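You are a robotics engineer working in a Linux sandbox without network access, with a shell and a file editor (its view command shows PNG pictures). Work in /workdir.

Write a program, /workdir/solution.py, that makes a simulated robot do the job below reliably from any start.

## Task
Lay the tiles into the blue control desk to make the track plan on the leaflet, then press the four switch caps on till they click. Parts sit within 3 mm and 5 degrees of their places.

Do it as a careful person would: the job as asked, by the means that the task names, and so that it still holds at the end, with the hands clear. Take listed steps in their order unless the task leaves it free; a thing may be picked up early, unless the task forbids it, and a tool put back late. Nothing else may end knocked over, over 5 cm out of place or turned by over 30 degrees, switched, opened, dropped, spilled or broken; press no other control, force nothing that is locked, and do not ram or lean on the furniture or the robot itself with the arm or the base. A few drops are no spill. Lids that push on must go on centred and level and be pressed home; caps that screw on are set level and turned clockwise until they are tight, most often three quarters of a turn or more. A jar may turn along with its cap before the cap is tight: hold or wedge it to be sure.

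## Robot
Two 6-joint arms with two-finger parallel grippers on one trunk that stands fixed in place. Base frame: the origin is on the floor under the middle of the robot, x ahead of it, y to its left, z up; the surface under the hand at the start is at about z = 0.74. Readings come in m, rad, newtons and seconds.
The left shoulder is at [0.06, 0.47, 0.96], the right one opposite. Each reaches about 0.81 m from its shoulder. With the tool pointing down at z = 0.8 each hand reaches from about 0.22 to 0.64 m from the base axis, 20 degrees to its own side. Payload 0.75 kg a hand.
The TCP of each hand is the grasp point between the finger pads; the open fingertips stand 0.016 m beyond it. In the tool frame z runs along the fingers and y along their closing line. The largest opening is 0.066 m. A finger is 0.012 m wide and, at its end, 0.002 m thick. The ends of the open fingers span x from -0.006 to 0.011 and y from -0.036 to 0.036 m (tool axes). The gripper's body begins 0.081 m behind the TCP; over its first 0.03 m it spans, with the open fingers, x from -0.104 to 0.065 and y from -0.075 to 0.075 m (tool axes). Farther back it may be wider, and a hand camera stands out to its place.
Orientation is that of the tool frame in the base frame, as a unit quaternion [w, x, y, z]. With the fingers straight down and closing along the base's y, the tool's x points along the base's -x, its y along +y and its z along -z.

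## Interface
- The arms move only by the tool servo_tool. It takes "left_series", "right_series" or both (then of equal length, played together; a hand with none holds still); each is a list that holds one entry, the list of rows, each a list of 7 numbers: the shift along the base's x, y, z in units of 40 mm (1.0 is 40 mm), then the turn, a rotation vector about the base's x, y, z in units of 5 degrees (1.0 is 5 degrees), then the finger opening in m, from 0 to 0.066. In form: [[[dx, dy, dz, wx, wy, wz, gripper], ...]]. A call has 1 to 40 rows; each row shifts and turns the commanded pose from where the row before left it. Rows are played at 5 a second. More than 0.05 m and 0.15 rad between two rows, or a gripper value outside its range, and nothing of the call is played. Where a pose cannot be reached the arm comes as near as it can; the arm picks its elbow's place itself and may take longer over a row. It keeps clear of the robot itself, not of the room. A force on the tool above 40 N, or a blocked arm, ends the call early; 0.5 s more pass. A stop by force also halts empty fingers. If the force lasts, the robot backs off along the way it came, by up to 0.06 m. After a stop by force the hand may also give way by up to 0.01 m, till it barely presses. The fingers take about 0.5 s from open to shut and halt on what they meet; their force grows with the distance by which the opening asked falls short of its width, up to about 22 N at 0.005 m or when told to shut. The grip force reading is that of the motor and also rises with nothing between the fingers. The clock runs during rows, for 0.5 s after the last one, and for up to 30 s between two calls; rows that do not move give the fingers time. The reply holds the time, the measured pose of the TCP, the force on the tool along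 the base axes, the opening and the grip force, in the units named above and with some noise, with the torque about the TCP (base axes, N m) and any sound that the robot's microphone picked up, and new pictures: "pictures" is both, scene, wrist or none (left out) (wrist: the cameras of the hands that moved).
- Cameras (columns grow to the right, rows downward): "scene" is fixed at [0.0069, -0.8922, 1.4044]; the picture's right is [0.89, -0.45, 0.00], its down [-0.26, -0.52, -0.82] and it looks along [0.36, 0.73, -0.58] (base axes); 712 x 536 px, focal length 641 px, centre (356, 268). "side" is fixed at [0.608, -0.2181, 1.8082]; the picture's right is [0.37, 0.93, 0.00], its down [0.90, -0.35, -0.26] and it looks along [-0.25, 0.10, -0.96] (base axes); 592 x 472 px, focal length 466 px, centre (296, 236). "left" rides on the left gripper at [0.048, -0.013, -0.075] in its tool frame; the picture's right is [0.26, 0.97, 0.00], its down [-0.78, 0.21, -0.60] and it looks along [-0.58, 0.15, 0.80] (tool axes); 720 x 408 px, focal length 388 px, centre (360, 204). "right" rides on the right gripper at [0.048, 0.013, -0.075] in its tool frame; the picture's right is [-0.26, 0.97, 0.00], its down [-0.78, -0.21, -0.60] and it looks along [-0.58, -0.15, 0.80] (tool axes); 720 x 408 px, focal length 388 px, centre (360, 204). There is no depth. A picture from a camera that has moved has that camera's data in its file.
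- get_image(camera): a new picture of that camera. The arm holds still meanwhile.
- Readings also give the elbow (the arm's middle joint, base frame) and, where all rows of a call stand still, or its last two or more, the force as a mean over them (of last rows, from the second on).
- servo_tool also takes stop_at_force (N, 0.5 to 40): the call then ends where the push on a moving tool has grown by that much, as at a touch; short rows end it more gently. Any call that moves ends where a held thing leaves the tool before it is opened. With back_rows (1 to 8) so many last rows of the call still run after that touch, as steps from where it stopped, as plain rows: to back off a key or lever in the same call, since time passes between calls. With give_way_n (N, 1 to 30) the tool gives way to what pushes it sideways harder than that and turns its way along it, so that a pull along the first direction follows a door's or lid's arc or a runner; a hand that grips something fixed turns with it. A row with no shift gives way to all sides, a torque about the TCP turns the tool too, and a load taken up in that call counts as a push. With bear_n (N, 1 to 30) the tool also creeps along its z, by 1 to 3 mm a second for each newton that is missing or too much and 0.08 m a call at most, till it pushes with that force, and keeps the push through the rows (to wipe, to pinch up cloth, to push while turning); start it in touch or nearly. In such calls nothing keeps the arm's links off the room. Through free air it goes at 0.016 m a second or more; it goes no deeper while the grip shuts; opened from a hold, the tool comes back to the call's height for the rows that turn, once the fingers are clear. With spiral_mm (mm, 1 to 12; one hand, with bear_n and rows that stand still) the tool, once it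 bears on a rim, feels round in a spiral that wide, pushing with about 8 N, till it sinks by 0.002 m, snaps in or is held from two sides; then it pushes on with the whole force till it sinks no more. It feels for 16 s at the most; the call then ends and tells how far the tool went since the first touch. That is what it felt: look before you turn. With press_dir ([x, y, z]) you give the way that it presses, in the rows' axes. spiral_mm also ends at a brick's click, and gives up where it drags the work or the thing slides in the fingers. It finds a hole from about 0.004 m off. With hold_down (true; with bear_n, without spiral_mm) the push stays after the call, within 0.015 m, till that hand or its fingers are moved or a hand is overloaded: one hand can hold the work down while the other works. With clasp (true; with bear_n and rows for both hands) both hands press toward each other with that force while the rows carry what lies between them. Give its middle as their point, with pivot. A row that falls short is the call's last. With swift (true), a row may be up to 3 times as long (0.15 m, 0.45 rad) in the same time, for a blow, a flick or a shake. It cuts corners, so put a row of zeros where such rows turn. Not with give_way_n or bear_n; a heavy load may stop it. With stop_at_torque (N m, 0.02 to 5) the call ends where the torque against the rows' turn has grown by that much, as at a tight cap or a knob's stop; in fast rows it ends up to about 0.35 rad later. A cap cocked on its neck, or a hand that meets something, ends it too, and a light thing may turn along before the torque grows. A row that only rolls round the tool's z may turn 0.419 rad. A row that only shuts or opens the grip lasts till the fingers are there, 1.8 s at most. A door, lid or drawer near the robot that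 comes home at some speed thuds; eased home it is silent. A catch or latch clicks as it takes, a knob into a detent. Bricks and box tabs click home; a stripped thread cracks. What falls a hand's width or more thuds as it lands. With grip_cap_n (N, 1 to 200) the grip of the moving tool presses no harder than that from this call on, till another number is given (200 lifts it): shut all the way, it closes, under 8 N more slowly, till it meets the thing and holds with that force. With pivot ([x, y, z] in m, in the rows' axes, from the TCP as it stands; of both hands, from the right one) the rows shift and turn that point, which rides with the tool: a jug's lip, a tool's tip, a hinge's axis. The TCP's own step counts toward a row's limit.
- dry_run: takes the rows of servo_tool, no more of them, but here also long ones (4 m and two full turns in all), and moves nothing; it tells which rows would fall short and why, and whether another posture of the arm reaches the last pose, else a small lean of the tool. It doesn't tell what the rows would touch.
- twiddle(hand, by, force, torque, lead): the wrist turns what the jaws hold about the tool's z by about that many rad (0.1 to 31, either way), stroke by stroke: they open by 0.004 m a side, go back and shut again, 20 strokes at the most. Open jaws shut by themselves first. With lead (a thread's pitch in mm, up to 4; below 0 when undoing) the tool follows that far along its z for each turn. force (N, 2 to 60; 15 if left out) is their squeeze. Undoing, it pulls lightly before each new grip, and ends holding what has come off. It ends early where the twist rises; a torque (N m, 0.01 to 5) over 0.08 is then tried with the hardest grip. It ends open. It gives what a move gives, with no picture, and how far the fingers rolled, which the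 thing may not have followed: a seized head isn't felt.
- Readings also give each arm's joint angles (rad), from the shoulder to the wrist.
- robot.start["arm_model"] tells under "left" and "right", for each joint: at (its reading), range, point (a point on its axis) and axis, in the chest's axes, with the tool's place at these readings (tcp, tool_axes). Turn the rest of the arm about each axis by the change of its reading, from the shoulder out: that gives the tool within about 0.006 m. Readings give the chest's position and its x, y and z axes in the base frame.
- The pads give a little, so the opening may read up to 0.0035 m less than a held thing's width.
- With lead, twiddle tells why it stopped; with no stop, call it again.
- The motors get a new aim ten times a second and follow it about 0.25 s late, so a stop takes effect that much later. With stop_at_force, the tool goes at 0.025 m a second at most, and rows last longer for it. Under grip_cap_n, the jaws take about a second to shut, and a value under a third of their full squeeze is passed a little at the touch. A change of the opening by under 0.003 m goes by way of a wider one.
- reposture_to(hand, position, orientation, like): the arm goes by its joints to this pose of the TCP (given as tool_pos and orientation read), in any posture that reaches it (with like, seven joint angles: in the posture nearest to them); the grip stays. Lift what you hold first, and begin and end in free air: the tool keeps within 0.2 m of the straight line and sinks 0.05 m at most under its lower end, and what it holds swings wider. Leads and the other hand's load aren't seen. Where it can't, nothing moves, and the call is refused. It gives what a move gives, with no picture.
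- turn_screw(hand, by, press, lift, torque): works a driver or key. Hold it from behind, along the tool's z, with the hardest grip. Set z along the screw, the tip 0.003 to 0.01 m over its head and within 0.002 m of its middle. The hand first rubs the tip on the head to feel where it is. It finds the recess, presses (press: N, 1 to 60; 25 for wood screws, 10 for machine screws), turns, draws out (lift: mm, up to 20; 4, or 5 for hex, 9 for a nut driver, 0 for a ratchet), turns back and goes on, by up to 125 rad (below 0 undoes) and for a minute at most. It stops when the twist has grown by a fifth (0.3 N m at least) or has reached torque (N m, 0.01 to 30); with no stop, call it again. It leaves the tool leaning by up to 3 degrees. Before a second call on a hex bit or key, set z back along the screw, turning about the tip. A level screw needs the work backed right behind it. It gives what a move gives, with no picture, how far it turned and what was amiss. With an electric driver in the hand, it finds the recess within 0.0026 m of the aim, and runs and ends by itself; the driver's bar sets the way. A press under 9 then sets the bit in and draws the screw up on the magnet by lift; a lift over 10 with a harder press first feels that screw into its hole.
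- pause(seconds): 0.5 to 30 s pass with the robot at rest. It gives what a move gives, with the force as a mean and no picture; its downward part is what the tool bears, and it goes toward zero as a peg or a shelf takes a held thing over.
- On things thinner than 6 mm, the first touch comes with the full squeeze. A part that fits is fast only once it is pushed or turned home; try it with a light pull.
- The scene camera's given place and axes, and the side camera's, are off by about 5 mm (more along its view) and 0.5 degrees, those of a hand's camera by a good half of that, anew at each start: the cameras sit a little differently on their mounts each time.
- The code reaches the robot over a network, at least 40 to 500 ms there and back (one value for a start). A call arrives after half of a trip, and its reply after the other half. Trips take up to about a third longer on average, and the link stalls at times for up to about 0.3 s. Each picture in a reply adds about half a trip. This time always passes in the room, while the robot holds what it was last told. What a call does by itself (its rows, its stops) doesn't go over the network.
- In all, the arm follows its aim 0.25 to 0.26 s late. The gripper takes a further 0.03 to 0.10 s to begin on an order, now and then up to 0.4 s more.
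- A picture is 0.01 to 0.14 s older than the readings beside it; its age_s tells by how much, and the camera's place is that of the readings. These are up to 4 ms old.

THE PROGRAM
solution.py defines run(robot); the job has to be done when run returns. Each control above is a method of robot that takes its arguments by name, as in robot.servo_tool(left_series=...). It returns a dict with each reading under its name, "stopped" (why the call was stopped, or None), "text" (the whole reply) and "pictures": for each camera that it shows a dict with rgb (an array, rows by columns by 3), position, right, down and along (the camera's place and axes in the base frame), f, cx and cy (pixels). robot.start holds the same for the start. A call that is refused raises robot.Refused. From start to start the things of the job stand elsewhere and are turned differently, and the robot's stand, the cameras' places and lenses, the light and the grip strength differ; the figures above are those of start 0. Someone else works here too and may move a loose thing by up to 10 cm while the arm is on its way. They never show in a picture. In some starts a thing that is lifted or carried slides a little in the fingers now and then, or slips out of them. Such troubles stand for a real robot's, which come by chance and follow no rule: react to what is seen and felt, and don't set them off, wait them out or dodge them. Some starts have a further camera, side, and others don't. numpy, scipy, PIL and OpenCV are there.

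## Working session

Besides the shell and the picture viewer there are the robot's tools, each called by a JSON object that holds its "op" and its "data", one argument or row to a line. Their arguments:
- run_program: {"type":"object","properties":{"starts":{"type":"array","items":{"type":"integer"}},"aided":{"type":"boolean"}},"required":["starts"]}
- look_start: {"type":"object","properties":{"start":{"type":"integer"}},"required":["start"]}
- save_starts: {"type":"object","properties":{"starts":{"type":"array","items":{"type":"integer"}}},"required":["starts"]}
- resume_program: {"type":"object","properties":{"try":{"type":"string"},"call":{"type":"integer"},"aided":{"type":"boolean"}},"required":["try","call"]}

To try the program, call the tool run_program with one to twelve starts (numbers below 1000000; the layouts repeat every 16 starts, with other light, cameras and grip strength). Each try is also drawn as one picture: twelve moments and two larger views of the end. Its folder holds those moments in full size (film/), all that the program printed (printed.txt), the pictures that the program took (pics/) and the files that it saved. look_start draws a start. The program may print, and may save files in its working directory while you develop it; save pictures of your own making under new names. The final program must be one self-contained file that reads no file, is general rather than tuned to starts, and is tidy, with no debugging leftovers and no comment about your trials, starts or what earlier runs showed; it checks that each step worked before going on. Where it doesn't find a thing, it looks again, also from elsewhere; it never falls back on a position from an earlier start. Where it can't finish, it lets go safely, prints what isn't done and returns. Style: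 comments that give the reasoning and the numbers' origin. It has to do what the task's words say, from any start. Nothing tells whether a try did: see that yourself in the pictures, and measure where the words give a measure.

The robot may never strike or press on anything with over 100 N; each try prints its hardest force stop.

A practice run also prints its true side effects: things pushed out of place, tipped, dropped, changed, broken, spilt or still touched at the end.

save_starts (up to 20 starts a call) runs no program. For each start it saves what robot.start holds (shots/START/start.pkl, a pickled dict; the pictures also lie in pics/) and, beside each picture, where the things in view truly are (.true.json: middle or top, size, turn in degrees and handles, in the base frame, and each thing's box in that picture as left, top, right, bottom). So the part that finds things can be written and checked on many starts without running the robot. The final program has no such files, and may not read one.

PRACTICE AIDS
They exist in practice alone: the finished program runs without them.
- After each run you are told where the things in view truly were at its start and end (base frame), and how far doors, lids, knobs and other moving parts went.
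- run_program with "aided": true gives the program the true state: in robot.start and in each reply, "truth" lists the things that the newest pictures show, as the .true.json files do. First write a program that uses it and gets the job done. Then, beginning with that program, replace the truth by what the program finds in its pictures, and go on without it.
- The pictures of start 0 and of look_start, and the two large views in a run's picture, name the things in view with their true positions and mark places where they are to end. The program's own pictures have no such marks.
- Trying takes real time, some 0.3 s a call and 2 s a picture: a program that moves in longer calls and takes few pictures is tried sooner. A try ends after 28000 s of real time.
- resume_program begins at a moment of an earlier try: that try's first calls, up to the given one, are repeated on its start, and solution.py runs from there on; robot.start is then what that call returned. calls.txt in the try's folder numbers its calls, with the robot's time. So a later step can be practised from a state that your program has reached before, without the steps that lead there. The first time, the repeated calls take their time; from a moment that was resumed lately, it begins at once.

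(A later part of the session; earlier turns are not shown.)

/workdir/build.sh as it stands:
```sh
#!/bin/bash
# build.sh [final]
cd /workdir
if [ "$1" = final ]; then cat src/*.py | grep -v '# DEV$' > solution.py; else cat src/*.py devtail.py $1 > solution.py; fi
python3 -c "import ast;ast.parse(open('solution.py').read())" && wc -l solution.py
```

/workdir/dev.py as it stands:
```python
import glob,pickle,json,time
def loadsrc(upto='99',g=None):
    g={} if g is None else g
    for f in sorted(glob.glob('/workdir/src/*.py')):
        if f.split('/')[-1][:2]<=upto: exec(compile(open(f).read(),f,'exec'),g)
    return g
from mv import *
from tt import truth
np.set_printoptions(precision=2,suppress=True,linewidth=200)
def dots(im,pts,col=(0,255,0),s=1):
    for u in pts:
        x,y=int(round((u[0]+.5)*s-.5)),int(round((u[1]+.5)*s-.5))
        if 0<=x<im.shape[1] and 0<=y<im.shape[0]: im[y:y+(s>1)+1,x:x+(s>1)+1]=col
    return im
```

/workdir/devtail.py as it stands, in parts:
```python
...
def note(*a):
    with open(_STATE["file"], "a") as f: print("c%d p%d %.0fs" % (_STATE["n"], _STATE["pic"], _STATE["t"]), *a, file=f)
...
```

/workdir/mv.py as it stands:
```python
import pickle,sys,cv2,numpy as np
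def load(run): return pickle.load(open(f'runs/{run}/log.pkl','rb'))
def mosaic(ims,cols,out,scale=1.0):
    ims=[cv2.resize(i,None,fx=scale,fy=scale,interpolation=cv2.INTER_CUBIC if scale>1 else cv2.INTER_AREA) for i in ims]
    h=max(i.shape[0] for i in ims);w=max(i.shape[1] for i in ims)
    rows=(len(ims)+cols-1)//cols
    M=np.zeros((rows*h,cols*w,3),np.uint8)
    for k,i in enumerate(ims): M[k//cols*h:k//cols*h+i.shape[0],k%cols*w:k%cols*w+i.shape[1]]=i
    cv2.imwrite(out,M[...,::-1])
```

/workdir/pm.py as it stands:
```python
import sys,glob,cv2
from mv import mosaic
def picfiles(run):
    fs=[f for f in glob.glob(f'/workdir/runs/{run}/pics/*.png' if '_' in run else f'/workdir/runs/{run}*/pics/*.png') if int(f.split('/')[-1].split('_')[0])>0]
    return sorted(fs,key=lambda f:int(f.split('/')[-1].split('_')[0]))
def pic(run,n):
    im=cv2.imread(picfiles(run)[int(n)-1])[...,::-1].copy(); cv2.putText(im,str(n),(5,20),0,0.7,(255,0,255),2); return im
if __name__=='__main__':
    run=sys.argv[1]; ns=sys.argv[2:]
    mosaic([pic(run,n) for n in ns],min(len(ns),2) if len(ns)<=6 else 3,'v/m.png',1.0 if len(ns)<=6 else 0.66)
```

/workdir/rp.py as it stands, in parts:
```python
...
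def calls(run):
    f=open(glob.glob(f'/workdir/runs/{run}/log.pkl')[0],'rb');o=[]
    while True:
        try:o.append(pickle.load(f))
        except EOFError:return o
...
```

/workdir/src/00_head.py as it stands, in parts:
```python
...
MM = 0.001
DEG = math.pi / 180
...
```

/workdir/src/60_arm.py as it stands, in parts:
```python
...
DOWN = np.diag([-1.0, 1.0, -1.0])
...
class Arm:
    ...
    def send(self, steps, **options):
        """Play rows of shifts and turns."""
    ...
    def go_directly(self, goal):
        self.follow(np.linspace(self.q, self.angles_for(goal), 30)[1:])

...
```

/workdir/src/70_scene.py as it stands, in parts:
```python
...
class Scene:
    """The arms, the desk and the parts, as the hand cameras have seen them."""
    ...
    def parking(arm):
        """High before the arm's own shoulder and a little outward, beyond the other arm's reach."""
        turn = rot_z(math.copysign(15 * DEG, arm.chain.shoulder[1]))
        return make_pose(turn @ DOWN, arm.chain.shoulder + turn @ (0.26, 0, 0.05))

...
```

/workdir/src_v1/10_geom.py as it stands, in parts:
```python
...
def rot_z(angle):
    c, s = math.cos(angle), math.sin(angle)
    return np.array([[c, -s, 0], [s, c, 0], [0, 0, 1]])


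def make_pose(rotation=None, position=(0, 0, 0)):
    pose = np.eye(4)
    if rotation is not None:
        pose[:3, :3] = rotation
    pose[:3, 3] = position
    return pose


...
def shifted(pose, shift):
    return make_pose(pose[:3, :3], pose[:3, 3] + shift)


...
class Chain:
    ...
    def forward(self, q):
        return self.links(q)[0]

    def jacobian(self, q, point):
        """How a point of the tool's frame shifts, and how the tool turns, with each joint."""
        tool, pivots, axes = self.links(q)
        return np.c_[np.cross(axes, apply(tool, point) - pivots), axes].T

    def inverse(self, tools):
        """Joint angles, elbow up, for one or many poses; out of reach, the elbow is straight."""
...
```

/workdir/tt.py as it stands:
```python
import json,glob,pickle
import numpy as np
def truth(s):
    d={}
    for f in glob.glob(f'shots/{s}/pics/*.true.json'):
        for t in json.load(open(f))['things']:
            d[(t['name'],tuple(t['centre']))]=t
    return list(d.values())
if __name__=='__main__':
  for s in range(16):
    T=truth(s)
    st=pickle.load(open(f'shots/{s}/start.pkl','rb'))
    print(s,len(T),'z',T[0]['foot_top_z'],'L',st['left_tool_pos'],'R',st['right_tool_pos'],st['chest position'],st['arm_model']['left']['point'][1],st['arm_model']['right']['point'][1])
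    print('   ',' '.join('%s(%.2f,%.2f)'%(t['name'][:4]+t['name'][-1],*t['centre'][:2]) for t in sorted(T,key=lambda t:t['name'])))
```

```bash
cd /workdir && python3 pm.py 012_start13 31 32 33 70 && grep -E "HALTED" runs/012_start13/dbg.txt | cut -c1-220; python3 - <<'E'
from rp import *
C=calls('012_start13')
for i in (118,121,156):
    for t in C[i][2].get('truth',[]):
        if 'platform' in str(t): print(i,t)
E
```

```text
c115 p31 274s HALTED stopped in row 5 (left hand): the held thing left the tool; the commanded pose is now the measured one 0.0 [429.7 -16.  792. ]
c1096 p129 1880s HALTED stopped in row 16 (right hand): the held thing left the tool; the commanded pose is now the measured one 0.0 [370.5 -49.9 835.1]
c1191 p165 2170s HALTED stopped in row 32 (left hand): the held thing left the tool; the commanded pose is now the measured one 0.0 [419.8   6.5 846.6]
c1727 p247 3213s HALTED stopped in row 17 (left hand): the held thing left the tool; the commanded pose is now the measured one 0.0 [335.8 -78.1 839.9]
118 {'name': 'platform tile', 'centre': [0.429, -0.032, 0.765], 'size': [0.045, 0.045, 0.022], 'yaw': -90.0, 'tilt': 0, 'foot_top_z': [0.754, 0.776]}
121 {'name': 'platform tile', 'centre': [0.429, -0.032, 0.765], 'size': [0.045, 0.045, 0.022], 'yaw': -90.0, 'tilt': 0, 'foot_top_z': [0.754, 0.776]}
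156 {'name': 'platform tile', 'centre': [0.429, -0.032, 0.765], 'size': [0.045, 0.045, 0.022], 'yaw': -90.0, 'tilt': 0, 'foot_top_z': [0.754, 0.776]}
```

View /workdir/v/m.png

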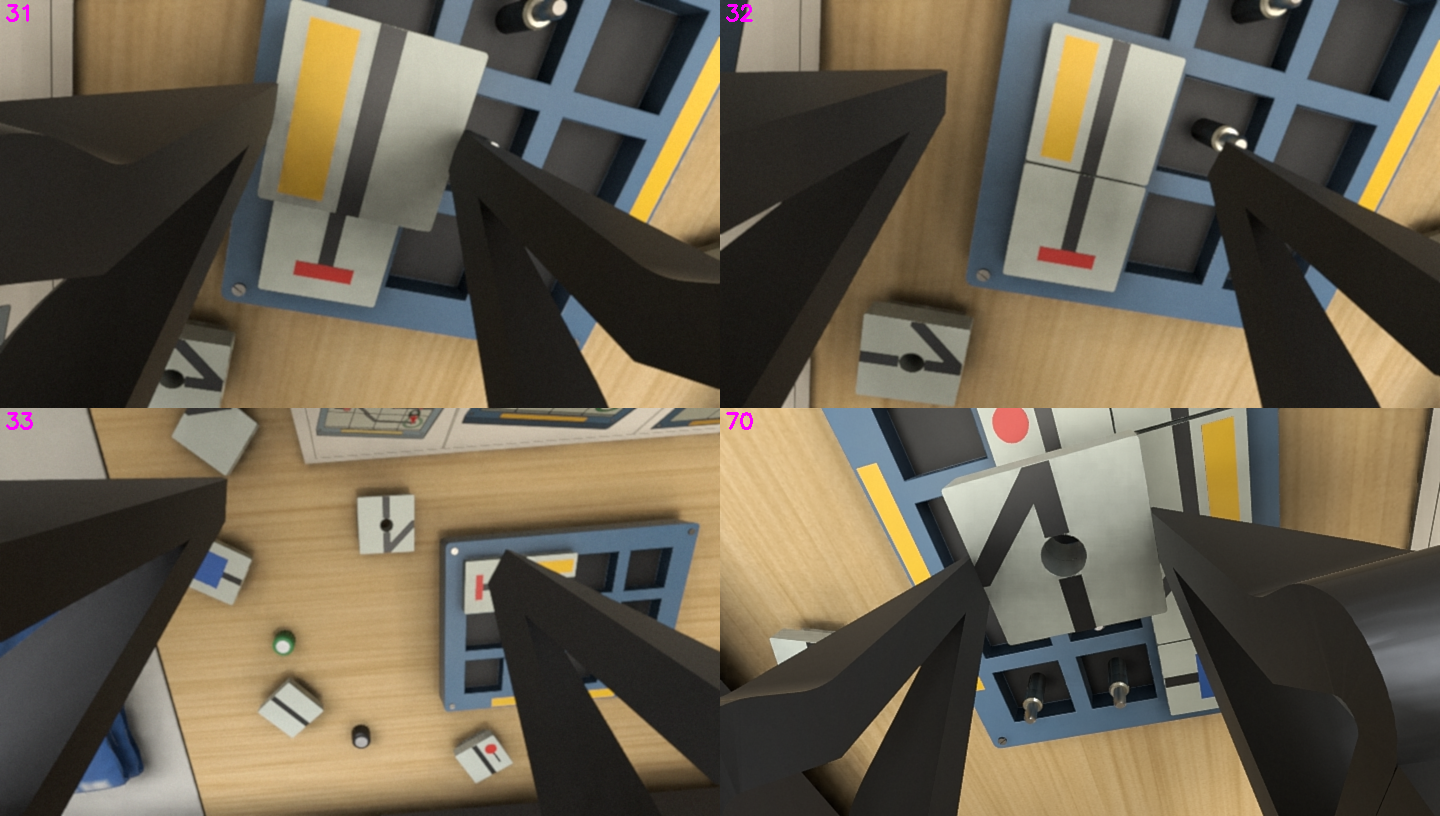

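```bash
cd /workdir && awk '/^c303 /,/^c440 /' runs/012_start13/dbg.txt | grep -v -E 'nudge|arrived|travel' | cut -c1-170 | head -60; grep -E 'values|calib' runs/012_start13/dbg.txt | cut -c1-250
```

```text
c303 p66 662s   desk 0.93 760 [-0.1  0.3 -0.2] [ 0.   0.2 -0. ] anchor [-0.3 -2.  -1. ] [0.  0.1 0.6]
c303 p66 662s   measure signal 0.98 1.00 signal [0.035, 0.144, 0.917] [ 0.   0.  -0.3] [-0.2 -0.4 -0.1]
c303 p66 662s == step points 0
c303 p66 662s plan points left turn 0 2 tilt 5 total 0.15 direct 0.15 gap 0.0085
c303 p66 662s plan points right turn 0 0 tilt 5 total 0.01 direct 0.01 gap 0.0085
c305 p67 666s   measure points 0.86 1.00 points [0.059, 0.164, 0.915] [-2.9  0.9 -0.9] [ 0.   0.4 -0.1]
c310 p67 673s   width 44.5 [-0.3  0.2  0.6] [-0.6  0.4 -0.5]
c311 p68 674s   measure points 0.84 0.86 points [0.062, 0.165, 0.919] [-0.4  0.2 -0. ] [-0.3 -0.3 -0.3]
c311 p68 674s carry points choice 0 1 0.00
c314 p69 679s   measure points 0.71 0.86 points [0.073, 0.174, 0.916] [0.  0.1 0.7] [ 0.5 -2.5  0.3]
c314 p69 679s   desk 0.93 371 [-0.   0.   0.3] [-0.1  0.  -0.1] anchor [-0.3 -2.  -0.7] [-0.   0.1  0.5]
c318 p69 685s   lowered: short 0.0 left 35.4 [-0.4  1.4 35.4] [0.6 0.8 0.3]
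c320 p69 687s   RUB 0.0 [ 1.9 -0.9 31. ] [0.4 0.7 0.3]
c324 p69 692s   lowered: left 17.8 [ 1.8 -0.8 17.8] [0.4 1.1 0.3]
c327 p69 699s   RUB 2.5 [ 1.9 -1.  13.4] [ 0.5  1.3 -0.1]
c329 p69 701s   lowered: left 10.3 [ 1.6 -0.7 10.3] [0.1 0.9 0.1]
c332 p69 708s   RUB 4.0 [ 1.1 -0.4  6. ] [0.4 0.9 0.1]
c334 p69 711s   lowered: left 5.8 [ 1.2 -0.4  5.8] [ 0.7  1.4 -0. ]
c335 p69 713s carry points choice 0 1 0.00
c337 p70 715s   measure points 0.83 0.86 points [0.066, 0.171, 0.926] [-0.1 -0.1 -0.8] [-0.4  2.5 -0.2]
c337 p70 715s   desk 0.94 430 [ 0.3 -0.3 -0. ] [0.  0.  0.1] anchor [ 0.  -2.3 -0.8] [-0.   0.1  0.6]
c354 p70 736s   lowered: short 0.0 left 5.0 [-0.4  0.1  5. ] [-0.2 -0.1  1. ]
c356 p70 738s   RUB 0.0 [-0.4  0.1  5. ] [-0.2  0.1  0.9]
c359 p70 745s   RUB 2.5 [-0.   0.   4.7] [0.2 0.2 0.7]
c362 p70 752s   RUB 4.0 [ 0.4 -0.4  5. ] [0.3 0.3 0.2]
c363 p70 754s carry points choice 0 1 0.00
c365 p71 756s   measure points 0.80 0.86 points [0.067, 0.177, 0.917] [-0.  -0.  -0.1] [-0.   0.6 -0. ]
c365 p71 756s   desk 0.93 405 [ 0.4 -0.2  0. ] [-0.  0. -0.] anchor [ 0.4 -2.4 -0.7] [-0.1  0.2  0.6]
c380 p71 775s   lowered: short 0.0 left 9.5 [-1.1  0.8  9.5] [-0.3  0.   0.6]
c382 p71 778s   RUB 0.0 [-1.   0.6  9.5] [-0.2 -0.1  0.6]
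c385 p71 784s   RUB 2.5 [-0.9  0.7  9.2] [-0.2 -0.1  0.4]
c388 p71 791s   RUB 4.0 [-0.1 -0.7  5.1] [-0.4 -0.5  0.4]
c390 p71 793s   lowered: left 5.1 [-0.4 -0.3  5.1] [-0.6 -0.8 -0.1]
c391 p71 795s carry points choice 0 1 0.00
c393 p72 798s   measure points 0.62 0.84 points [0.089, 0.182, 0.917] [-1.4  0.6  3.6] [ 2.9 -9.2  1.7]
c393 p72 798s carry points choice 0 1 0.40
c395 p73 801s   measure points 0.82 0.86 points [0.069, 0.172, 0.926] [ 0.8 -0.8 -3.5] [-2.6  9.2 -1.7]
c395 p73 801s carry points choice 0 1 0.00
c397 p74 804s   measure points 0.79 0.86 points [0.067, 0.177, 0.915] [ 0.  -0.  -0.1] [-0.1  0.1 -0. ]
c397 p74 804s   desk 0.93 400 [0.1 0.  0.1] [ 0.1 -0.1  0.1] anchor [ 0.6 -2.4 -0.6] [0.  0.1 0.7]
c413 p74 823s   lowered: short 0.0 left 4.9 [-0.8  0.3  4.9] [-0.5 -0.5  0.4]
c415 p74 826s   RUB 0.0 [-0.5  0.2  5. ] [-0.1 -0.4  0.2]
c418 p74 832s   RUB 2.5 [-0.4 -0.1  4.6] [ 0.5 -0.5  0.5]
c421 p74 839s   RUB 4.0 [-0.4 -0.3  4.3] [ 1.2 -0.4  0.4]
c422 p74 841s carry points choice 73 1 3.01
c425 p75 848s   measure points 0.85 0.86 points [0.075, 0.187, 0.924] [0.  0.1 0.1] [0.2 0.1 0. ]
c438 p76 864s   measure points 0.86 1.00 points [0.054, 0.171, 0.926] [-0.8  0.2  0.7] [0.1 0.5 0.4]
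c438 p76 864s == step points 1
c438 p76 864s plan points left turn 0 2 tilt 5 total 0.16 direct 0.16 gap 0.0085
c438 p76 864s plan points right turn 0 0 tilt 5 total 0.01 direct 0.01 gap 0.0085
c440 p77 868s   measure points 0.86 1.00 points [0.053, 0.171, 0.925] [ 0.4 -0.  -0.1] [-0.1 -0.   0. ]
c12 p6 28s calib right 0.95 0.89 [14.9 -5.1  1.1] [-0.6 -2.  -0.3]
c15 p7 40s calib right 0.95 0.96 [ 0.5 -0.7 -0.5] [ 0.  -0.3  0.1]
c18 p8 53s calib right 0.95 0.90 [-0.5  0.1  0.8] [ 0.1 -0.1 -0.1]
c21 p9 65s calib right 0.96 1.00 [ 0.7 -0.9 -1.2] [-0.1 -0.  -0.1]
c23 p10 70s calib right 0.94 0.91 [-2.3 -0.7  0.3] [-0.   0.2  0.2]
c23 p10 70s values [    0.      0.      0.      0.      0.      0.     -0.4     0.5     9.1    -3.1     0.5     2.7     4.7     4.8     1.6   -92.9   -16.8    81.9     2.8    -2.1    -0.6    -7.7     0.9     2.6   398.    -67.2   766.3
c28 p12 82s calib left 0.96 0.98 [  1.  -28.4   5.7] [-3.  -3.1  1.6]
c31 p13 95s calib left 0.95 0.95 [ 3.6 -1.5  1.6] [-0.4 -0.8 -0.7]
c33 p14 101s calib left 0.96 0.82 [-0.8  1.7 -0.5] [-0.3 -0.2 -0.1]
c35 p15 110s calib left 0.99 0.87 [ 0.4 -1.3  0.4] [-0.5 -0.1 -0.3]
c38 p16 122s calib left 0.95 0.96 [ 1.5 -0.7  0.4] [ 0.3 -0.6 -0.3]
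c38 p16 122s values [  -25.4     5.8    -5.4    80.4    13.2   -16.1    -0.3     0.6     9.5    -1.2    -4.3     0.3    44.6    10.7    -5.3   -94.    -15.1    89.3     2.7    -1.8    -0.5    -6.7     3.3     3.3   382.8   -53.1   765.7
```

```bash
cd /workdir && cat > t22.py <<'E'
import re,glob,sys,numpy as np
for d in sorted(glob.glob(f'runs/{sys.argv[1]}_start*')):
    L=[l for l in open(d+'/dbg.txt') if 'nudge' not in l and 'travel' not in l and 'arrived' not in l]
    n=0;out=[]
    for i,l in enumerate(L):
        if ' width ' in l and i+3<len(L) and 'carry' in L[i+2]:
            n+=1
            m=L[i+3]
            if 'measure' in m:
                v=[float(x) for x in re.findall(r'-?\d+\.\d*',m[m.index(']'):])]
                if np.linalg.norm(v[:3])>1.3 or np.linalg.norm(v[3:])>3: out.append(m.strip()[:150])
            else: out.append(m.strip()[:90])
    print(d,n); [print('    ',o) for o in out]
E
python3 t22.py 012; python3 t22.py 011; python3 -c "import mujoco" 
```

```text
runs/012_start0 19
     c435 p71 716s   measure blank 0.75 0.78 blank [0.045, 0.151, 0.883] [-0.2  0.1  3.1] [ -1.2 -10.2  -0. ]
     c472 p77 779s   measure curve 0.73 0.77 curve [0.066, 0.124, 0.854] [-2.2  1.   4.1] [ 3.  -2.   2.3]
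     c567 p88 917s   measure straight 0.77 0.85 straight [0.057, 0.124, 0.873] [-1.5  0.1  0.9] [ 0.1 -3.3  0.3]
runs/012_start1 17
     c443 p75 839s   measure straight 0.78 0.83 straight [0.097, 0.151, 0.91] [0.4 0.1 0.6] [-20.1  -0.2  -0.1]
runs/012_start10 20
     c180 p45 388s   measure engine shed 1.00 0.88 engine shed [0.041, 0.177, 0.919] [ 0.   0.8 -2.5] [1.5 0.7 0.2]
     c233 p53 471s   measure signal 0.77 0.84 signal [0.065, 0.16, 0.881] [0.4 3.1 7.7] [7.5 0.2 0.1]
     c295 p61 567s   measure points 0.78 0.89 points [0.071, 0.178, 0.895] [ 0.3  0.  -5.2] [ 0.1  1.5 -0.3]
     c422 p78 757s   measure blank 0.85 0.78 blank [0.03, 0.158, 0.907] [ 0.1 -0.   1.1] [-2.  -4.  -0.5]
runs/012_start11 21
     c91 p28 216s   measure platform 0.96 0.91 platform [0.041, 0.197, 0.925] [-0.1 -0.  -4.7] [-0.4 -1.1  0.2]
     c384 p93 790s   measure points 0.58 0.85 points [0.077, 0.168, 0.907] [0.2 0.9 2.5] [-1.8 -4.   1.6]
runs/012_start12 19
     c453 p79 986s   measure curve 0.80 0.83 curve [0.034, 0.143, 0.938] [-1.6 -0.6 -1.9] [ 0.1 -1.4  0.1]
     c476 p83 1030s   measure straight 0.67 0.83 straight [0.049, 0.14, 0.938] [0.1 0.5 2. ] [-5.1  1.4 -0.4]
runs/012_start13 22
     c65 p25 196s   measure buffer stop 0.97 0.88 buffer stop [0.052, 0.175, 0.905] [ 0.1  0.  -4.2] [-0.1 -1.7 -0.3]
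     c96 p30 246s   measure platform 0.89 0.90 platform [0.078, 0.179, 0.872] [ 0.1 -0.  -4. ] [0.2 2.5 0.2]
     c167 p51 436s   measure curve 0.75 0.82 curve [0.044, 0.153, 0.889] [-0.1 -1.8  2.3] [2.2 4.3 0.6]
     c450 p79 884s   measure points 0.59 0.84 points [0.091, 0.18, 0.917] [-1.3  0.6  3.6] [ 2.5 -9.6  1.6]
     c522 p89 996s   measure points 0.61 0.84 points [0.099, 0.187, 0.914] [-1.3  0.6  3.7] [  2.6 -10.9   1.7]
runs/012_start2 17
     c408 p66 706s   measure blank 0.64 0.76 blank [0.043, 0.125, 0.885] [ 1.2 -0.1  1.6] [ 0.6  6.  -0. ]
runs/012_start3 17
runs/012_start4 18
     c60 p24 190s   measure buffer stop 0.93 0.89 buffer stop [0.054, 0.161, 0.925] [ 0.   0.  -2.5] [-0.2 -0.9 -0.2]
     c109 p30 280s   measure platform 0.94 0.91 platform [0.064, 0.225, 0.935] [ 0.   0.3 -3.9] [-2.1  0.1 -0.1]
     c149 p35 346s   measure curve 0.71 0.85 curve [0.05, 0.14, 0.916] [ 0.   0.1 -3. ] [0.6 0.6 0.3]
     c280 p52 565s   measure points 0.65 0.88 points [0.062, 0.154, 0.944] [ 0.4  0.  -3.3] [0.8 2.5 0.1]
     c318 p56 631s   measure points 0.64 0.85 None [0.125, 0.194, 0.921] [-1.2  0.5  3.5] [  4.  -12.9   2.2]
     c349 p60 680s   measure mirrored points 0.76 0.88 mirrored points [0.066, 0.161, 0.911] [-0.1 -0.3 -3.4] [-0.7  0.7 -0.6]
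     c419 p68 803s   measure curve 0.78 0.84 curve [0.064, 0.203, 0.944] [ 0.  -0.1 -4.7] [1.9 0.5 0.6]
runs/012_start5 20
     c120 p37 299s   measure platform 0.92 0.90 platform [0.061, 0.183, 0.935] [-0. -0. -3.] [ 0.2  0.7 -0.2]
     c267 p57 546s   measure points 0.79 0.87 points [0.072, 0.181, 0.94] [ 0.2 -0.  -2.3] [-0.1 -0.2 -0.2]
     c329 p65 652s   measure points 0.73 0.87 points [0.075, 0.156, 0.936] [ 0.3 -0.5 -1.1] [-9.1 -0.   0.1]
     c426 p78 813s   measure blank 0.79 0.81 blank [0.039, 0.138, 0.944] [ 1.2  0.  -4.2] [-1.2  1.1 -0.2]
     c481 p87 913s   measure straight 0.85 0.84 straight [0.048, 0.13, 0.941] [-1.8  0.2  1.2] [ 1.  -3.8  0.6]
     c582 p101 1072s   measure black cap 1.00 0.94 black cap [0.033, 0.153, 0.936] [-0.2  0.1 -2. ] [ 0.  -0.2 -0. ]
runs/012_start6 23
     c80 p30 212s   measure buffer stop 0.95 0.88 buffer stop [0.047, 0.129, 0.951] [ 0.  -0.1 -3.6] [2.6 0.5 0.2]
     c731 p90 1121s   measure points 0.66 0.85 points [0.081, 0.173, 0.92] [-1.1  0.3  2.7] [ 0.7 -8.   0.7]
runs/012_start9 19
     c199 p43 360s   measure signal 0.78 0.89 signal [0.055, 0.152, 0.957] [-0.  -0.   0.4] [ 2.7 -2.  -0.2]
     c222 p47 393s   measure points 0.72 0.82 points [0.103, 0.178, 0.957] [-0.9 -1.5  4.1] [-2.7 -0.5  0. ]
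     c282 p57 482s   measure points 0.72 0.86 points [0.097, 0.187, 0.956] [-0.3 -0.6  1.4] [8.1 4.1 1.9]
     c409 p73 641s   measure blank 0.64 0.78 blank [0.064, 0.149, 0.955] [-1.1 -0.   0.9] [ 2.3 -0.4  0.1]
runs/011_start1 0
runs/011_start2 0
runs/011_start4 0
runs/011_start6 0
```

```bash
cd /workdir
python3 jl.py 012_start3 right 60 130 | cut -c1-170
```

```text
60    2 da [  0.0   0.0   0.0   0.0] dq [  0.4  -0.5   2.8  -6.3] lag [ -6.4  17.3   2.3  40.9 -23.4 -38.7] tau [ -0.3  -1.6  -1.4] z 771.3
61    1 da [  0.0   0.0   0.0   0.0] dq [ -0.1   0.2  -0.4   0.2] lag [ -6.3  17.1   2.7  40.9 -23.6 -38.6] tau [ -0.4  -2.0  -1.8] z 771.3
62 T 21 da [ 99.0  99.0 -99.0  99.0] dq [ 99.0  99.0 -99.0  99.0] lag [  1.3  25.3 -42.4   1.7  17.6  -8.4] tau [ -0.3  -1.4   1.2] z 839.4
63 T  4 da [  9.4  69.8  24.6 -68.7] dq [  6.8  71.2  13.7 -61.2] lag [  3.9  23.9 -31.5   2.2  10.1  -0.5] tau [ -0.1  -1.0   0.3] z 795.8
64    1 da [  0.0   0.0   0.0   0.0] dq [  0.4   0.3   0.1  -0.4] lag [  3.5  23.6 -31.6   2.2  10.5  -0.9] tau [  0.2  -2.0  -0.2] z 795.6
65 T  2 da [  9.7  19.4   2.9 -23.3] dq [  9.2  19.0  -1.9 -20.2] lag [  4.0  24.0 -26.8   5.7   7.4   5.7] tau [  0.1  -1.6  -0.6] z 785.7
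66    2 da [ -3.2   3.4   5.4  -8.6] dq [  0.3   3.3   3.5  -9.5] lag [  0.5  24.2 -24.9   6.6   8.4  -0.2] tau [ -0.3  -1.6  -1.0] z 782.9
67    2 da [  0.4  -0.4  11.4 -10.9] dq [  0.4   2.3   8.1  -8.6] lag [  0.5  21.4 -21.7   7.6   6.1  -0.8] tau [  0.2  -1.5  -0.9] z 779.4
68    2 da [ -0.0   1.9   7.6  -9.5] dq [  0.1   0.7   8.8  -9.5] lag [  0.4  22.7 -22.9   7.6   6.0  -0.9] tau [  0.3  -1.4  -0.9] z 776.6
69    2 da [ -0.5   4.1   3.5  -7.5] dq [ -0.5   3.2   4.8  -8.0] lag [  0.3  23.5 -24.2   7.7   6.5  -1.0] tau [ -0.1  -2.0  -1.2] z 773.5
70    2 da [  3.5   4.0   5.3  -9.6] dq [  0.2   2.4   6.2 -10.4] lag [  3.7  25.1 -25.0   6.8   7.4   0.6] tau [ -0.1  -1.4  -0.9] z 770.5
71    2 da [ -3.3   1.8   4.4  -6.0] dq [ -0.3   0.6   4.7  -5.2] lag [  0.7  26.3 -25.3   6.8   6.7  -2.4] tau [  0.3  -3.8  -2.7] z 768.9
72    2 da [  2.8   1.9   2.1  -4.2] dq [ -0.2  -0.0   0.4  -2.2] lag [  3.7  28.2 -23.5   6.0   4.7   0.7] tau [ -0.4  -5.2  -3.6] z 768.8
73 T  2 da [ -0.2  -4.1  -3.3   2.8] dq [ -1.3  -1.4   2.5  -3.7] lag [  4.8  25.4 -29.3   1.8  11.2   7.2] tau [  0.3  -3.9  -3.0] z 768.9
74    2 da [  0.0   0.0   0.0   0.0] dq [  1.4   3.7   6.9  -9.0] lag [  3.4  21.7 -36.3   2.4  20.1   4.1] tau [ -0.4  -0.6  -1.0] z 765.0
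75 T  4 da [  0.2 -65.9 -11.7  41.5] dq [ -0.2 -33.5 -15.5  49.8] lag [  3.7 -10.7 -32.4  -0.6  11.8   7.8] tau [  0.1   3.3   1.2] z 787.6
76 T  3 da [ 20.6 -55.0  58.8   7.6] dq [ 21.1 -55.8  45.8   5.2] lag [  3.1  -9.9 -19.4   0.3  14.2   7.7] tau [  0.0   3.4  -0.6] z 805.2
77    1 da [  0.0   0.0   0.0   0.0] dq [  0.2  -1.5   1.8  -0.3] lag [  2.9  -8.4 -21.2   0.3  14.5   7.5] tau [ -0.4   3.5  -0.5] z 805.5
78 T 19 da [-99.0 -99.0  99.0  99.0] dq [-99.0 -99.0  99.0  99.0] lag [  6.0  -4.5  21.1 -21.5 -18.6  13.4] tau [  0.0   1.5  -0.8] z 1022.2
```

```bash
cd /workdir && cat plot.py dev.py | head -70
```

```text
import numpy as np,cv2
COL=[(200,0,0),(0,150,0),(0,0,220),(200,120,0),(160,0,160),(0,150,150),(0,0,0)]
def panel(series,title='',w=500,h=280,line=True):
    im=np.full((h,w,3),255,np.uint8)
    X=np.concatenate([np.asarray(s[0],float) for s in series]);Y=np.concatenate([np.asarray(s[1],float) for s in series])
    x0,x1,y0,y1=X.min(),X.max()+1e-9,Y.min(),Y.max()+1e-9
    f=lambda x,y:(int(45+(x-x0)/(x1-x0)*(w-55)),int(h-20-(y-y0)/(y1-y0)*(h-40)))
    for t in np.linspace(0,1,5):
        y=y0+t*(y1-y0);x=x0+t*(x1-x0)
        cv2.line(im,f(x0,y),f(x1,y),(225,)*3);cv2.putText(im,'%.3g'%y,(0,f(x0,y)[1]),0,0.38,(0,0,0));cv2.putText(im,'%.3g'%x,(f(x,y0)[0]-18,h-5),0,0.38,(0,0,0))
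    for s,c in zip(series,COL):
        P=[f(x,y) for x,y in zip(*s)]
        for p in P: cv2.circle(im,p,2,c,-1)
        if line: cv2.polylines(im,[np.array(P)],False,c)
    cv2.putText(im,title,(60,13),0,0.5,(0,0,0)); return im
import glob,pickle,json,time
def loadsrc(upto='99',g=None):
    g={} if g is None else g
    for f in sorted(glob.glob('/workdir/src/*.py')):
        if f.split('/')[-1][:2]<=upto: exec(compile(open(f).read(),f,'exec'),g)
    return g
from mv import *
from tt import truth
np.set_printoptions(precision=2,suppress=True,linewidth=200)
def dots(im,pts,col=(0,255,0),s=1):
    for u in pts:
        x,y=int(round((u[0]+.5)*s-.5)),int(round((u[1]+.5)*s-.5))
        if 0<=x<im.shape[1] and 0<=y<im.shape[0]: im[y:y+(s>1)+1,x:x+(s>1)+1]=col
    return im
```

```bash
cd /workdir && python3 jl.py 012_start13 right 312 356 | cut -c1-170; awk '/^c314 /,/^c354 /' runs/012_start13/dbg.txt | grep nudge | cut -c1-150
```

```text
312 T 10 da [ 99.0  97.8 -99.0  99.0] dq [ 99.0  99.0 -99.0  99.0] lag [ -7.0   5.3 -21.3  20.6   2.8 -11.4] tau [  0.3  -1.5   1.1] z 850.4
313 T  2 da [ -7.1 -28.6  14.8 -17.3] dq [ -6.9  -0.6  -1.6   1.5] lag [ -7.2 -22.7  -4.9  22.0 -15.9 -12.7] tau [  0.1   2.1   0.9] z 851.5
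314    1 da [  0.0   0.0   0.0   0.0] dq [  0.0   0.6  -2.2   1.5] lag [ -7.3 -23.4  -2.7  22.3 -17.4 -14.5] tau [ -0.2   2.2   0.7] z 851.8
315 T  3 da [ -3.3  -9.6  68.7 -98.4] dq [ -0.5  -0.6  50.4 -99.0] lag [-10.1 -32.4  15.5  26.8 -16.4 -23.5] tau [  0.1   2.5  -0.6] z 839.5
316    2 da [ -1.7 -13.3  43.0 -28.7] dq [ -1.9  -6.6  48.6 -34.9] lag [ -9.9 -39.1  10.0  24.0 -10.2 -21.1] tau [  0.1   3.3  -0.7] z 829.4
317    3 da [ -1.2   8.8  16.3 -24.2] dq [ -0.1  -2.2  13.6 -20.8] lag [-11.0 -28.1  12.7  25.6 -13.6 -22.2] tau [  0.3   1.8  -1.0] z 827.0
318    2 da [ -1.0   3.0  10.7 -13.1] dq [ -2.5  -0.3   5.6  -8.9] lag [ -9.5 -24.8  17.8  26.5 -17.8 -23.9] tau [ -0.1   1.2  -1.0] z 825.7
319 T  2 da [ -0.6   3.8  -2.2   1.4] dq [ -0.7   0.0   3.1  -6.8] lag [ -9.4 -21.0  12.5  23.8  -9.6 -20.5] tau [ -0.4   0.6  -1.1] z 825.0
320 T  2 da [ -0.0  11.7   6.5   2.2] dq [  0.2  -1.2  15.3  -6.0] lag [ -9.6  -8.1   3.6  21.2  -1.4 -19.8] tau [ -0.1  -0.5  -1.0] z 821.3
321    3 da [ -0.5  11.1  14.4 -24.7] dq [ -0.0   5.9  12.1 -21.5] lag [-10.1  -3.0   5.9  22.2  -4.7 -20.7] tau [  0.5  -1.6  -1.1] z 815.1
322    2 da [ -0.5   9.8   1.4 -10.8] dq [ -1.3   9.4   2.5 -15.5] lag [ -9.3  -2.5   4.9  19.7   0.0 -21.3] tau [  0.2  -1.9  -0.9] z 809.8
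323    2 da [ -0.1   5.0   1.7  -6.5] dq [  0.4   1.0   0.8  -1.9] lag [ -9.8   1.4   5.8  22.9  -4.5 -24.4] tau [  0.3  -2.6  -0.6] z 809.0
324    2 da [  5.1   1.0   1.7  -3.7] dq [ -0.3   2.5  -1.4   1.0] lag [ -4.4  -0.1   9.0  20.6  -9.3 -19.9] tau [ -0.6  -2.1  -1.3] z 808.1
325 T  2 da [ -0.7  -6.3   6.6  -7.1] dq [ -0.0  -0.7   7.1 -12.4] lag [ -5.1  -5.7   8.4  25.3  -4.0 -18.4] tau [  0.0  -0.5  -1.8] z 806.7
326 T  2 da [  0.0  11.6   6.3   2.2] dq [ -0.7   1.3   2.8  -4.2] lag [ -4.3   4.7  12.0  21.0   2.5 -21.2] tau [ -0.1  -2.5  -2.6] z 805.4
327 T 17 da [  0.0   0.0   0.0  -0.0] dq [  0.9   3.5  -0.5  -1.3] lag [ -5.2   1.1  12.5  23.2   3.7 -22.8] tau [  0.2  -2.0  -1.3] z 803.6
328    2 da [ -5.0  13.7 -26.7  13.7] dq [ -0.7  11.2 -14.3  13.2] lag [ -9.5   3.6   0.1  20.2   4.2 -24.4] tau [ -0.2  -2.3  -0.1] z 801.5
329    2 da [  0.3   5.5  -2.4  -3.0] dq [ -0.4   2.1  -0.7  -1.0] lag [ -8.8   7.0  -1.6  20.3   2.2 -21.3] tau [  0.5  -3.7  -0.8] z 800.6
330 T  2 da [ -1.0 -13.3   3.1 -16.6] dq [ -0.7   2.6   2.5 -11.0] lag [ -9.1  -9.0  -1.0  22.1  -3.5 -20.4] tau [  0.1  -0.1  -1.0] z 798.8
331 T  2 da [  0.0  11.6   6.3   2.1] dq [ -0.4  -1.1   4.8  -3.6] lag [ -8.7   3.8   0.4  20.1   2.2 -20.6] tau [  0.1  -2.0  -1.4] z 798.1
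332 T 17 da [  0.0  -0.0   0.0   0.0] dq [  2.6   5.3  -4.4   0.7] lag [-11.3  -1.5   4.9  27.3   1.6 -22.7] tau [ -0.1  -2.0  -2.7] z 796.3
333    2 da [  2.7   5.3  -1.0  -4.8] dq [  0.2   0.2  -0.4   0.1] lag [ -8.8   3.6   4.3  28.0  -3.3 -23.0] tau [ -0.5  -3.1  -2.3] z 796.3
334    2 da [ -3.2  -8.0  20.2 -11.2] dq [ -0.2  -6.4  14.5 -18.0] lag [-11.8   2.1  10.0  28.5   3.5 -27.6] tau [  0.3  -2.9  -3.6] z 796.0
335 T  6 da [  1.6 -99.0 -36.2  86.7] dq [ -0.8 -72.3 -24.9  97.2] lag [ -9.3 -34.6  -1.3  21.2  -7.0 -28.3] tau [ -0.0   2.7   1.3] z 839.8
336 T  3 da [  8.4  53.3 -96.3  94.1] dq [  5.2  19.5 -88.3  86.6] lag [ -6.2  -0.8  -9.3  17.1   0.5 -20.9] tau [ -0.0  -1.3   1.3] z 853.9
337    1 da [  0.0   0.0   0.0   0.0] dq [  0.1   0.8  -1.5   0.6] lag [ -6.3  -1.6  -7.8  17.2  -0.2 -21.1] tau [ -0.0  -1.1   1.4] z 853.9
338 T  3 da [ 11.3  33.3 -16.4  16.8] dq [ 12.3  37.3 -24.3  25.4] lag [ -7.3  -5.6   0.1  17.1  -8.8 -14.1] tau [ -0.2  -1.4   1.1] z 839.3
339    2 da [ -5.7  -4.7  27.0 -21.0] dq [ -0.4  -0.0  16.3 -20.0] lag [-12.6 -10.3  10.8  18.2  -9.8 -20.7] tau [  0.7  -0.7  -1.1] z 834.8
340    2 da [ -0.5   3.5  12.7 -15.9] dq [ -3.0   1.0  11.3 -13.7] lag [-10.1  -7.8  12.2  20.7 -12.0 -19.9] tau [ -0.6  -1.5  -1.2] z 831.1
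341    2 da [  7.6   2.9  10.9 -14.8] dq [  0.9  -0.2  15.9 -19.6] lag [ -3.4  -4.8   7.3  22.4  -7.2 -13.8] tau [  0.2  -1.4  -1.1] z 826.8
342    2 da [  2.1   3.7   6.0  -9.9] dq [  1.3   3.8   0.9  -4.9] lag [ -2.5  -4.9  12.4  20.7 -12.2 -13.1] tau [ -0.2  -1.9  -1.1] z 824.6
343    2 da [  0.0   0.6   5.5  -6.0] dq [  2.2  -0.4  10.3 -10.2] lag [ -4.7  -3.9   7.6  22.8  -8.1 -15.8] tau [ -0.0  -0.9  -0.9] z 821.9
344    2 da [ -5.9  14.5 -28.1  14.3] dq [ -0.9  12.0 -11.3   7.5] lag [ -9.7  -1.4  -9.2  19.7  -1.2 -17.6] tau [  0.2  -1.4   1.5] z 818.7
345    2 da [ -0.9   8.5  -4.2  -4.0] dq [ -0.0   4.3  -1.1   0.8] lag [-10.5   2.8 -12.3  19.9  -6.1 -19.0] tau [  0.6  -1.6   1.1] z 816.7
346    2 da [ -0.9   5.0  -4.0  -0.8] dq [ -0.7   6.0  -2.4   0.5] lag [-10.8   1.7 -13.9  22.0  -7.4 -20.1] tau [  0.2  -2.1   0.9] z 814.1
347    2 da [  5.0   7.9  -3.0  -5.7] dq [ -0.4   9.2  -4.2  -4.9] lag [ -5.3   0.4 -12.7  21.6  -8.2 -14.7] tau [  0.1  -1.9   1.0] z 810.4
348    2 da [ -2.8  -4.6  26.0 -20.7] dq [ -0.2   0.5   9.9 -20.2] lag [ -7.9  -4.7   3.5  20.7  -8.6 -18.1] tau [  0.3  -1.4  -1.2] z 807.6
349    2 da [ -2.6   4.5  11.1 -15.0] dq [  0.0   1.3   5.5 -10.6] lag [-10.6  -1.4   9.1  21.7 -13.0 -21.0] tau [ -0.1  -1.1  -0.8] z 805.5
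350    2 da [ -0.2  -1.0   4.5  -3.4] dq [ -0.2   2.2   5.4  -5.5] lag [-10.6  -4.7   8.2  23.7 -10.9 -21.6] tau [  0.4  -1.0  -0.9] z 802.8
351    2 da [  5.2   6.1   2.6  -9.4] dq [  0.4   0.5   9.5 -15.9] lag [ -5.8   0.9   1.3  20.9  -4.4 -15.0] tau [ -0.5  -1.1  -0.7] z 800.1
352    2 da [ -5.7  11.0 -26.7  16.3] dq [ -0.2   9.1 -10.4   9.1] lag [-11.3   2.8 -15.1  20.1   2.8 -19.7] tau [  0.0  -1.7   1.1] z 798.0
353    2 da [ -0.4   5.7  -2.8  -2.8] dq [ -0.1   6.3  -6.4   4.2] lag [-11.5   2.3 -11.4  20.5  -4.2 -20.9] tau [ -0.2  -2.5   1.0] z 796.4
354    2 da [ -0.2  -8.7  18.6  -9.7] dq [ -0.2  -0.7   2.9  -4.1] lag [-11.5  -5.8   4.3  21.3  -9.7 -22.4] tau [  0.6  -2.2  -2.6] z 796.0
355 T  2 da [ -0.8  -8.6   9.8  -4.1] dq [ -0.8  -0.2   0.3  -0.1] lag [-11.5 -14.1  13.7  18.7 -13.7 -17.6] tau [  0.3  -1.1  -2.0] z 796.1
356 T  2 da [  0.0  11.7   6.1   1.4] dq [  0.1  -1.1   2.7  -3.5] lag [-11.6  -1.4  17.2  17.5  -8.8 -17.2] tau [  0.6  -2.6  -3.1] z 796.0
c316 p69 682s   nudge [-3.2 -5.  -4.5] shift [-3.2 -4.9 -5.2] left [1.4 1.  5.6] slack [ -2.5 -13.    7.    2.   -2.5  -2. ]
c317 p69 684s   nudge [ 0.1 -0.5 -4.3] shift [-0.3 -1.3 -9. ] left [-0.1 -0.9 -2. ] slack [-2.5 -4.5  7.   2.  -2.5 -2. ]
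c318 p69 685s   nudge [-0.2 -1.  -3. ] shift [-0.3 -1.2 -4.5] left [-1.3 -0.3 -1.7] slack [-2.5 -1.6  7.   2.  -2.5 -2. ]
c321 p69 689s   nudge [ 0.   0.  -4.4] shift [-0.7 -1.1 -9.5] left [0.5 0.2 1.7] slack [-2.5  9.   7.   2.  -2.5 -2. ]
c322 p69 690s   nudge [ 0.5  0.2 -4.1] shift [ 0.4  0.  -5.4] left [-0.3 -0.4  1.2] slack [-2.5 13.   7.   2.  -2.5 -2. ]
c323 p69 691s   nudge [-0.3 -0.4 -3.9] shift [ 0.  -0.1 -3. ] left [-0.4 -0.2 -3.1] slack [-2.5 13.   7.   2.  -2.5 -2. ]
c324 p69 692s   nudge [-0.4 -0.2 -1.9] shift [-2.1  1.6 -1. ] left [-0.1 -0.3 -0.9] slack [ 2.5 13.   7.   1.8 -2.5  2. ]
c328 p69 700s   nudge [ 0.   0.  -4.5] shift [4.8 1.6 0. ] left [-0.  -0.2 -2.2] slack [-2.5 13.  -7.   0.3  2.5  0.5]
c329 p69 701s   nudge [-0.  -0.2 -2.8] shift [ 0.2  0.5 -2.2] left [-0.2 -0.2 -1.9] slack [-2.2 13.  -7.   0.7 -0.6 -0. ]
c333 p69 709s   nudge [ 0.  0. -3.] shift [-0.8  1.1 -2.5] left [-0.  -0.1 -3. ] slack [ 0.5 13.  -7.   1.2 -2.5  1.5]
c334 p69 711s   nudge [-0.  -0.1 -2. ] shift [-0.9 -3.5 -1.2] left [-0.1 -0.1 -1.8] slack [-2.5  4.9  7.   2.  -2.5 -2. ]
c339 p70 718s   nudge [-0.2 -1.2 -4.4] shift [ 0.2 -4.4 -5.1] left [ 0.3 -0.5  0.1] slack [-2.5  8.   7.   0.2 -2.5 -2. ]
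c340 p70 719s   nudge [-0.3 -1.2 -4.4] shift [-0.6 -1.  -5.4] left [-1.3  0.7 -0.7] slack [-2.5 11.3  7.   1.6 -2.5 -2. ]
c341 p70 720s   nudge [-1.8  0.1 -4.5] shift [-3.7  1.8 -4.5] left [-1.1  0.8 -0.2] slack [ 2.5 13.   7.   2.  -2.5  2. ]
c342 p70 721s   nudge [-1.7  0.2 -4.5] shift [-1.2  0.3 -3.6] left [-0.8 -0.7 -2.3] slack [ 2.5 13.   7.   2.  -2.5  2. ]
c343 p70 723s   nudge [-0.8 -0.7 -2.7] shift [-0.4 -0.5 -1.8] left [ 0.6 -0.2 -0.1] slack [ 2.5 13.   7.   2.  -2.5  0.8]
c344 p70 724s   nudge [ 0.6 -0.2 -4.4] shift [5.1 1.2 0.1] left [ 0.5 -0.3 -1.1] slack [-2.5 13.  -7.   1.2  2.5 -2. ]
c345 p70 725s   nudge [ 0.5 -0.3 -3.9] shift [ 1.   0.5 -3.3] left [ 0.8  0.1 -1.8] slack [-2.5 13.  -7.   1.6 -1.6 -2. ]
c346 p70 726s   nudge [ 0.8  0.1 -2. ] shift [ 0.9  0.2 -1.5] left [0.5 0.8 0.6] slack [-2.5 13.  -7.   1.8 -2.4 -2. ]
c347 p70 727s   nudge [ 0.5  0.8 -3.9] shift [-1.5  2.3 -3.4] left [-0.2  0.2 -0.1] slack [ 2.5 13.  -7.   1.9 -2.5  2. ]
c348 p70 729s   nudge [-0.2  0.2 -3.9] shift [-1.1 -3.6 -4.7] left [-0.6 -0.9 -1.1] slack [-0.3  8.1  7.   2.  -2.5 -2. ]
c349 p70 730s   nudge [-0.6 -0.9 -3.9] shift [ 0.2 -1.8 -5.4] left [-0.6 -1.1 -1.8] slack [-2.5 12.5  7.   2.  -2.5 -2. ]
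c350 p70 731s   nudge [-0.6 -1.1 -2.1] shift [-0.3 -0.6 -0.7] left [-0.3  0.1  0.6] slack [-2.5 11.5  7.   2.  -2.5 -2. ]
c351 p70 732s   nudge [-0.3  0.1 -4. ] shift [-2.1  1.7 -3.9] left [ 0.2 -0.4 -1.3] slack [ 2.5 13.   7.   2.  -2.5  1.5]
c352 p70 734s   nudge [ 0.2 -0.4 -3.1] shift [4.8 1.1 1.4] left [ 0.2 -0.3 -0.9] slack [-2.5 13.  -7.   0.8  2.5 -1.1]
c353 p70 735s   nudge [ 0.2 -0.3 -2.8] shift [ 0.5  0.3 -2.2] left [ 0.  -0.4 -1.2] slack [-2.5 13.  -7.   1.1 -0.3 -2. ]
c354 p70 736s   nudge [ 0.  -0.4 -1.6] shift [-1.7 -2.2 -0.4] left [-0.1 -0.3 -1.3] slack [-2.5  4.2  7.   2.  -2.5 -2. ]
```

```bash
cd /workdir && cat base.py | head -60; cat e4.py e5.py; cat an8.py | head -40
```

```text
import pickle
DOWN=np.array([[-1.,0,0],[0,1,0],[0,0,-1]])
def q2R(q): return Rot.from_quat([q[1],q[2],q[3],q[0]]).as_matrix()
def rz(a): return Rot.from_euler('z',a,degrees=True).as_matrix()
def ry(a): return Rot.from_euler('y',a,degrees=True).as_matrix()
def rx(a): return Rot.from_euler('x',a,degrees=True).as_matrix()
LOG=[]
class Arm:
    def __init__(s,robot,h):
        s.r=robot;s.h=h;s.last=robot.start;s.k=Kin(h)
        s.qc=s.k.read(robot.start['arm_model'][h]['at']);s.g=0.066
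    def q(s): return s.k.read(s.last[s.h+'_joint angles'])
    def go(s,p,R,**kw): return s.goq(s.k.ik(np.array(p,float),R),**kw)
    def goq(s,q=None,g=None,pic=None,n=1,hold=0,tag='',**kw):
        if q is None: q=s.qc
        if g is not None: s.g=g
        while True:
            P=[s.k.fk(s.qc+(q-s.qc)*t) for t in np.linspace(0,1,n+1)]
            d=np.array([np.r_[b[0]-a[0],Rot.from_matrix(b[1]@a[1].T).as_rotvec()] for a,b in zip(P,P[1:])])
            if np.linalg.norm(d[:,:3],axis=1).max()<0.045 and np.linalg.norm(d[:,3:],axis=1).max()<0.14: break
            n+=1
        rows=[[*map(float,x[:3]/0.04),*map(float,np.degrees(x[3:])/5),float(s.g)] for x in d]+[[0,0,0,0,0,0,float(s.g)]]*hold
        if pic: kw['pictures']=pic
        r=s.r.servo_tool(**{s.h+'_series':[rows]},**kw)
        s.qc=q;s.last=r
        extra=[l for l in r['text'].split('\n') if not l.startswith(('left_','right_','chest','time')) and 'allow a turn' not in l]
        print(tag,s.h[0],r['time_s'],'lag',((q-s.q())*1000).round(0),'F',r[s.h+'_wrist_force'],r[s.h+'_gripper_width'],r['stopped'] or '',extra or '',file=open('dbg.txt','a'))
        LOG.append(dict(tag=tag,h=s.h,qc=q,r=r))
        return r
def dump(): pickle.dump(LOG,open('log.pkl','wb'))
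def run(robot):
    LOG.append(dict(tag='start',h='',r=robot.start))
    a=Arm(robot,'right'); b=Arm(robot,'left')
    a.goq(tag='first');a.goq(tag='second')
    b.go([0.24,0.30,1.0],DOWN)
    a.go([0.40,-0.18,0.84],DOWN,hold=2)
    q=a.qc.copy()
    s=np.array([1,2.5,-2,1,1,1])*0.001
    for sg,n in ((1,14),(-1,28),(1,14)):
        for i in range(n): a.goq(a.qc+sg*s,tag='small')
    for g in (0.04,0.02,0.0,0.066,0.04,0.066): a.goq(g=g,hold=3,tag='grip')
    for i in range(5):
        a.go([0.40,-0.18,0.86],DOWN,n=3,tag='up')
        a.go([0.40,-0.18,0.84],DOWN,n=3,tag='down')
    for i in range(4):
        a.go([0.30,-0.35,0.90],rz(50)@DOWN,tag='away',hold=2)
        a.go([0.40,-0.18,0.84],DOWN,tag='back',hold=2)
    for i in range(5):
        a.go([0.40,-0.18,0.86],DOWN,n=3,tag='up')
        a.go([0.40,-0.18,0.84],DOWN,n=10,tag='downslow')
    dump()
def run(robot):
    a=Arm(robot,'right'); b=Arm(robot,'left')
    b.go([0.24,0.30,1.0],DOWN)
    a.go([0.48,-0.47,0.84],DOWN,hold=2)
    def raw(v,tag,n=1):
        r=robot.servo_tool(right_series=[[[v[0]/40,v[1]/40,v[2]/40,v[3]*0.011459,v[4]*0.011459,v[5]*0.011459,0.066]]*n])
        LOG.append(dict(tag=tag,h='right',v=np.array(v)*n,r=r))
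    for i in range(12): raw([0]*6,'x')
    for i in range(12): raw([0.01*(-1)**i,0,0,0,0,0],'x')
    for i in range(12): raw([0,0,0,0,0,0.05*(-1)**i],'x')
    for sg in (1,-1):
        for i in range(20): raw([0.3*sg,0.3*sg,0,0,0,0],'x')
    for sg in (1,-1):
        for i in range(15): raw([0,0,0,0,0,sg],'x')
    for sg in (1,-1):
        for i in range(15): raw([-0.2*sg,0,0,0,sg,0],'x')
    dump()
from mv import *; from kin import *; from plot import *
L=[l for l in load('005_start0') if l['tag']=='small']
k=Kin('right');h='right'
Q=np.array([k.read(l['r'][h+'_joint angles']) for l in L])*1000;QC=np.array([l['qc'] for l in L])*1000
T=[]
for l in L:
    r=l['r'];q=k.read(r[h+'_joint angles']);p,R,J,pt,ax=k.fk(q,True)
    F=np.array(r[h+'_wrist_force']);M=np.array(r[h+'_wrist_torque'])
    T.append([np.cross(pt[3]-pt[j],F)@ax[j]+M@ax[j] for j in range(6)])
T=np.array(T);x=np.arange(len(Q))
ims=[panel([(x,Q[:,j]-Q[0,j]),(x,QC[:,j]-Q[0,j])],f'j{j}',h=220) for j in range(6)]
ims+=[panel([((QC-Q)[:,j],T[:,j])],f'j{j} tau vs dq',h=220) for j in range(6)]
mosaic(ims,3,'v/a.png')
```

```bash
cd /workdir && cat > x3.py <<'E'

def main(robot):
    scene = Scene(robot)
    for arm in scene.arms:
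        arm.go_directly(scene.parking(arm))
    arm = scene.arms[0]
    def raw(v, n=1, hold=0):
        arm.send([np.r_[v / n, 0, 0, 0]] * n + [np.zeros(6)] * hold)
        arm.aim = arm.chain.inverse(shifted(arm.chain.forward(arm.aim), v))
    for reach in (0.53, 0.36):
        turn = rot_z(65 * DEG)
        for mode in ("t", "d"):
            for size, n, count in ((0.7, 1, 14), (2, 1, 12), (4, 1, 10), (4, 2, 10), (4, 4, 10), (8, 1, 7)):
                start = make_pose(turn @ DOWN, arm.chain.shoulder + turn @ (reach, 0, -0.06))
                arm.go_directly(start)
                def way():
                    if mode == "t": return turn[:, 1]
                    J = arm.chain.jacobian(arm.aim, np.zeros(3))[:3]
                    v = J @ (0, 1, 1, 0, -2, 0)
                    return v / np.linalg.norm(v)
                raw(way() * 15 * MM, 2)
                note("SEQ", reach, mode, size, n, count)
                for i in range(count):
                    raw(way() * size * MM, n)
E
./build.sh x3.py
```

```text
1668 solution.py
```

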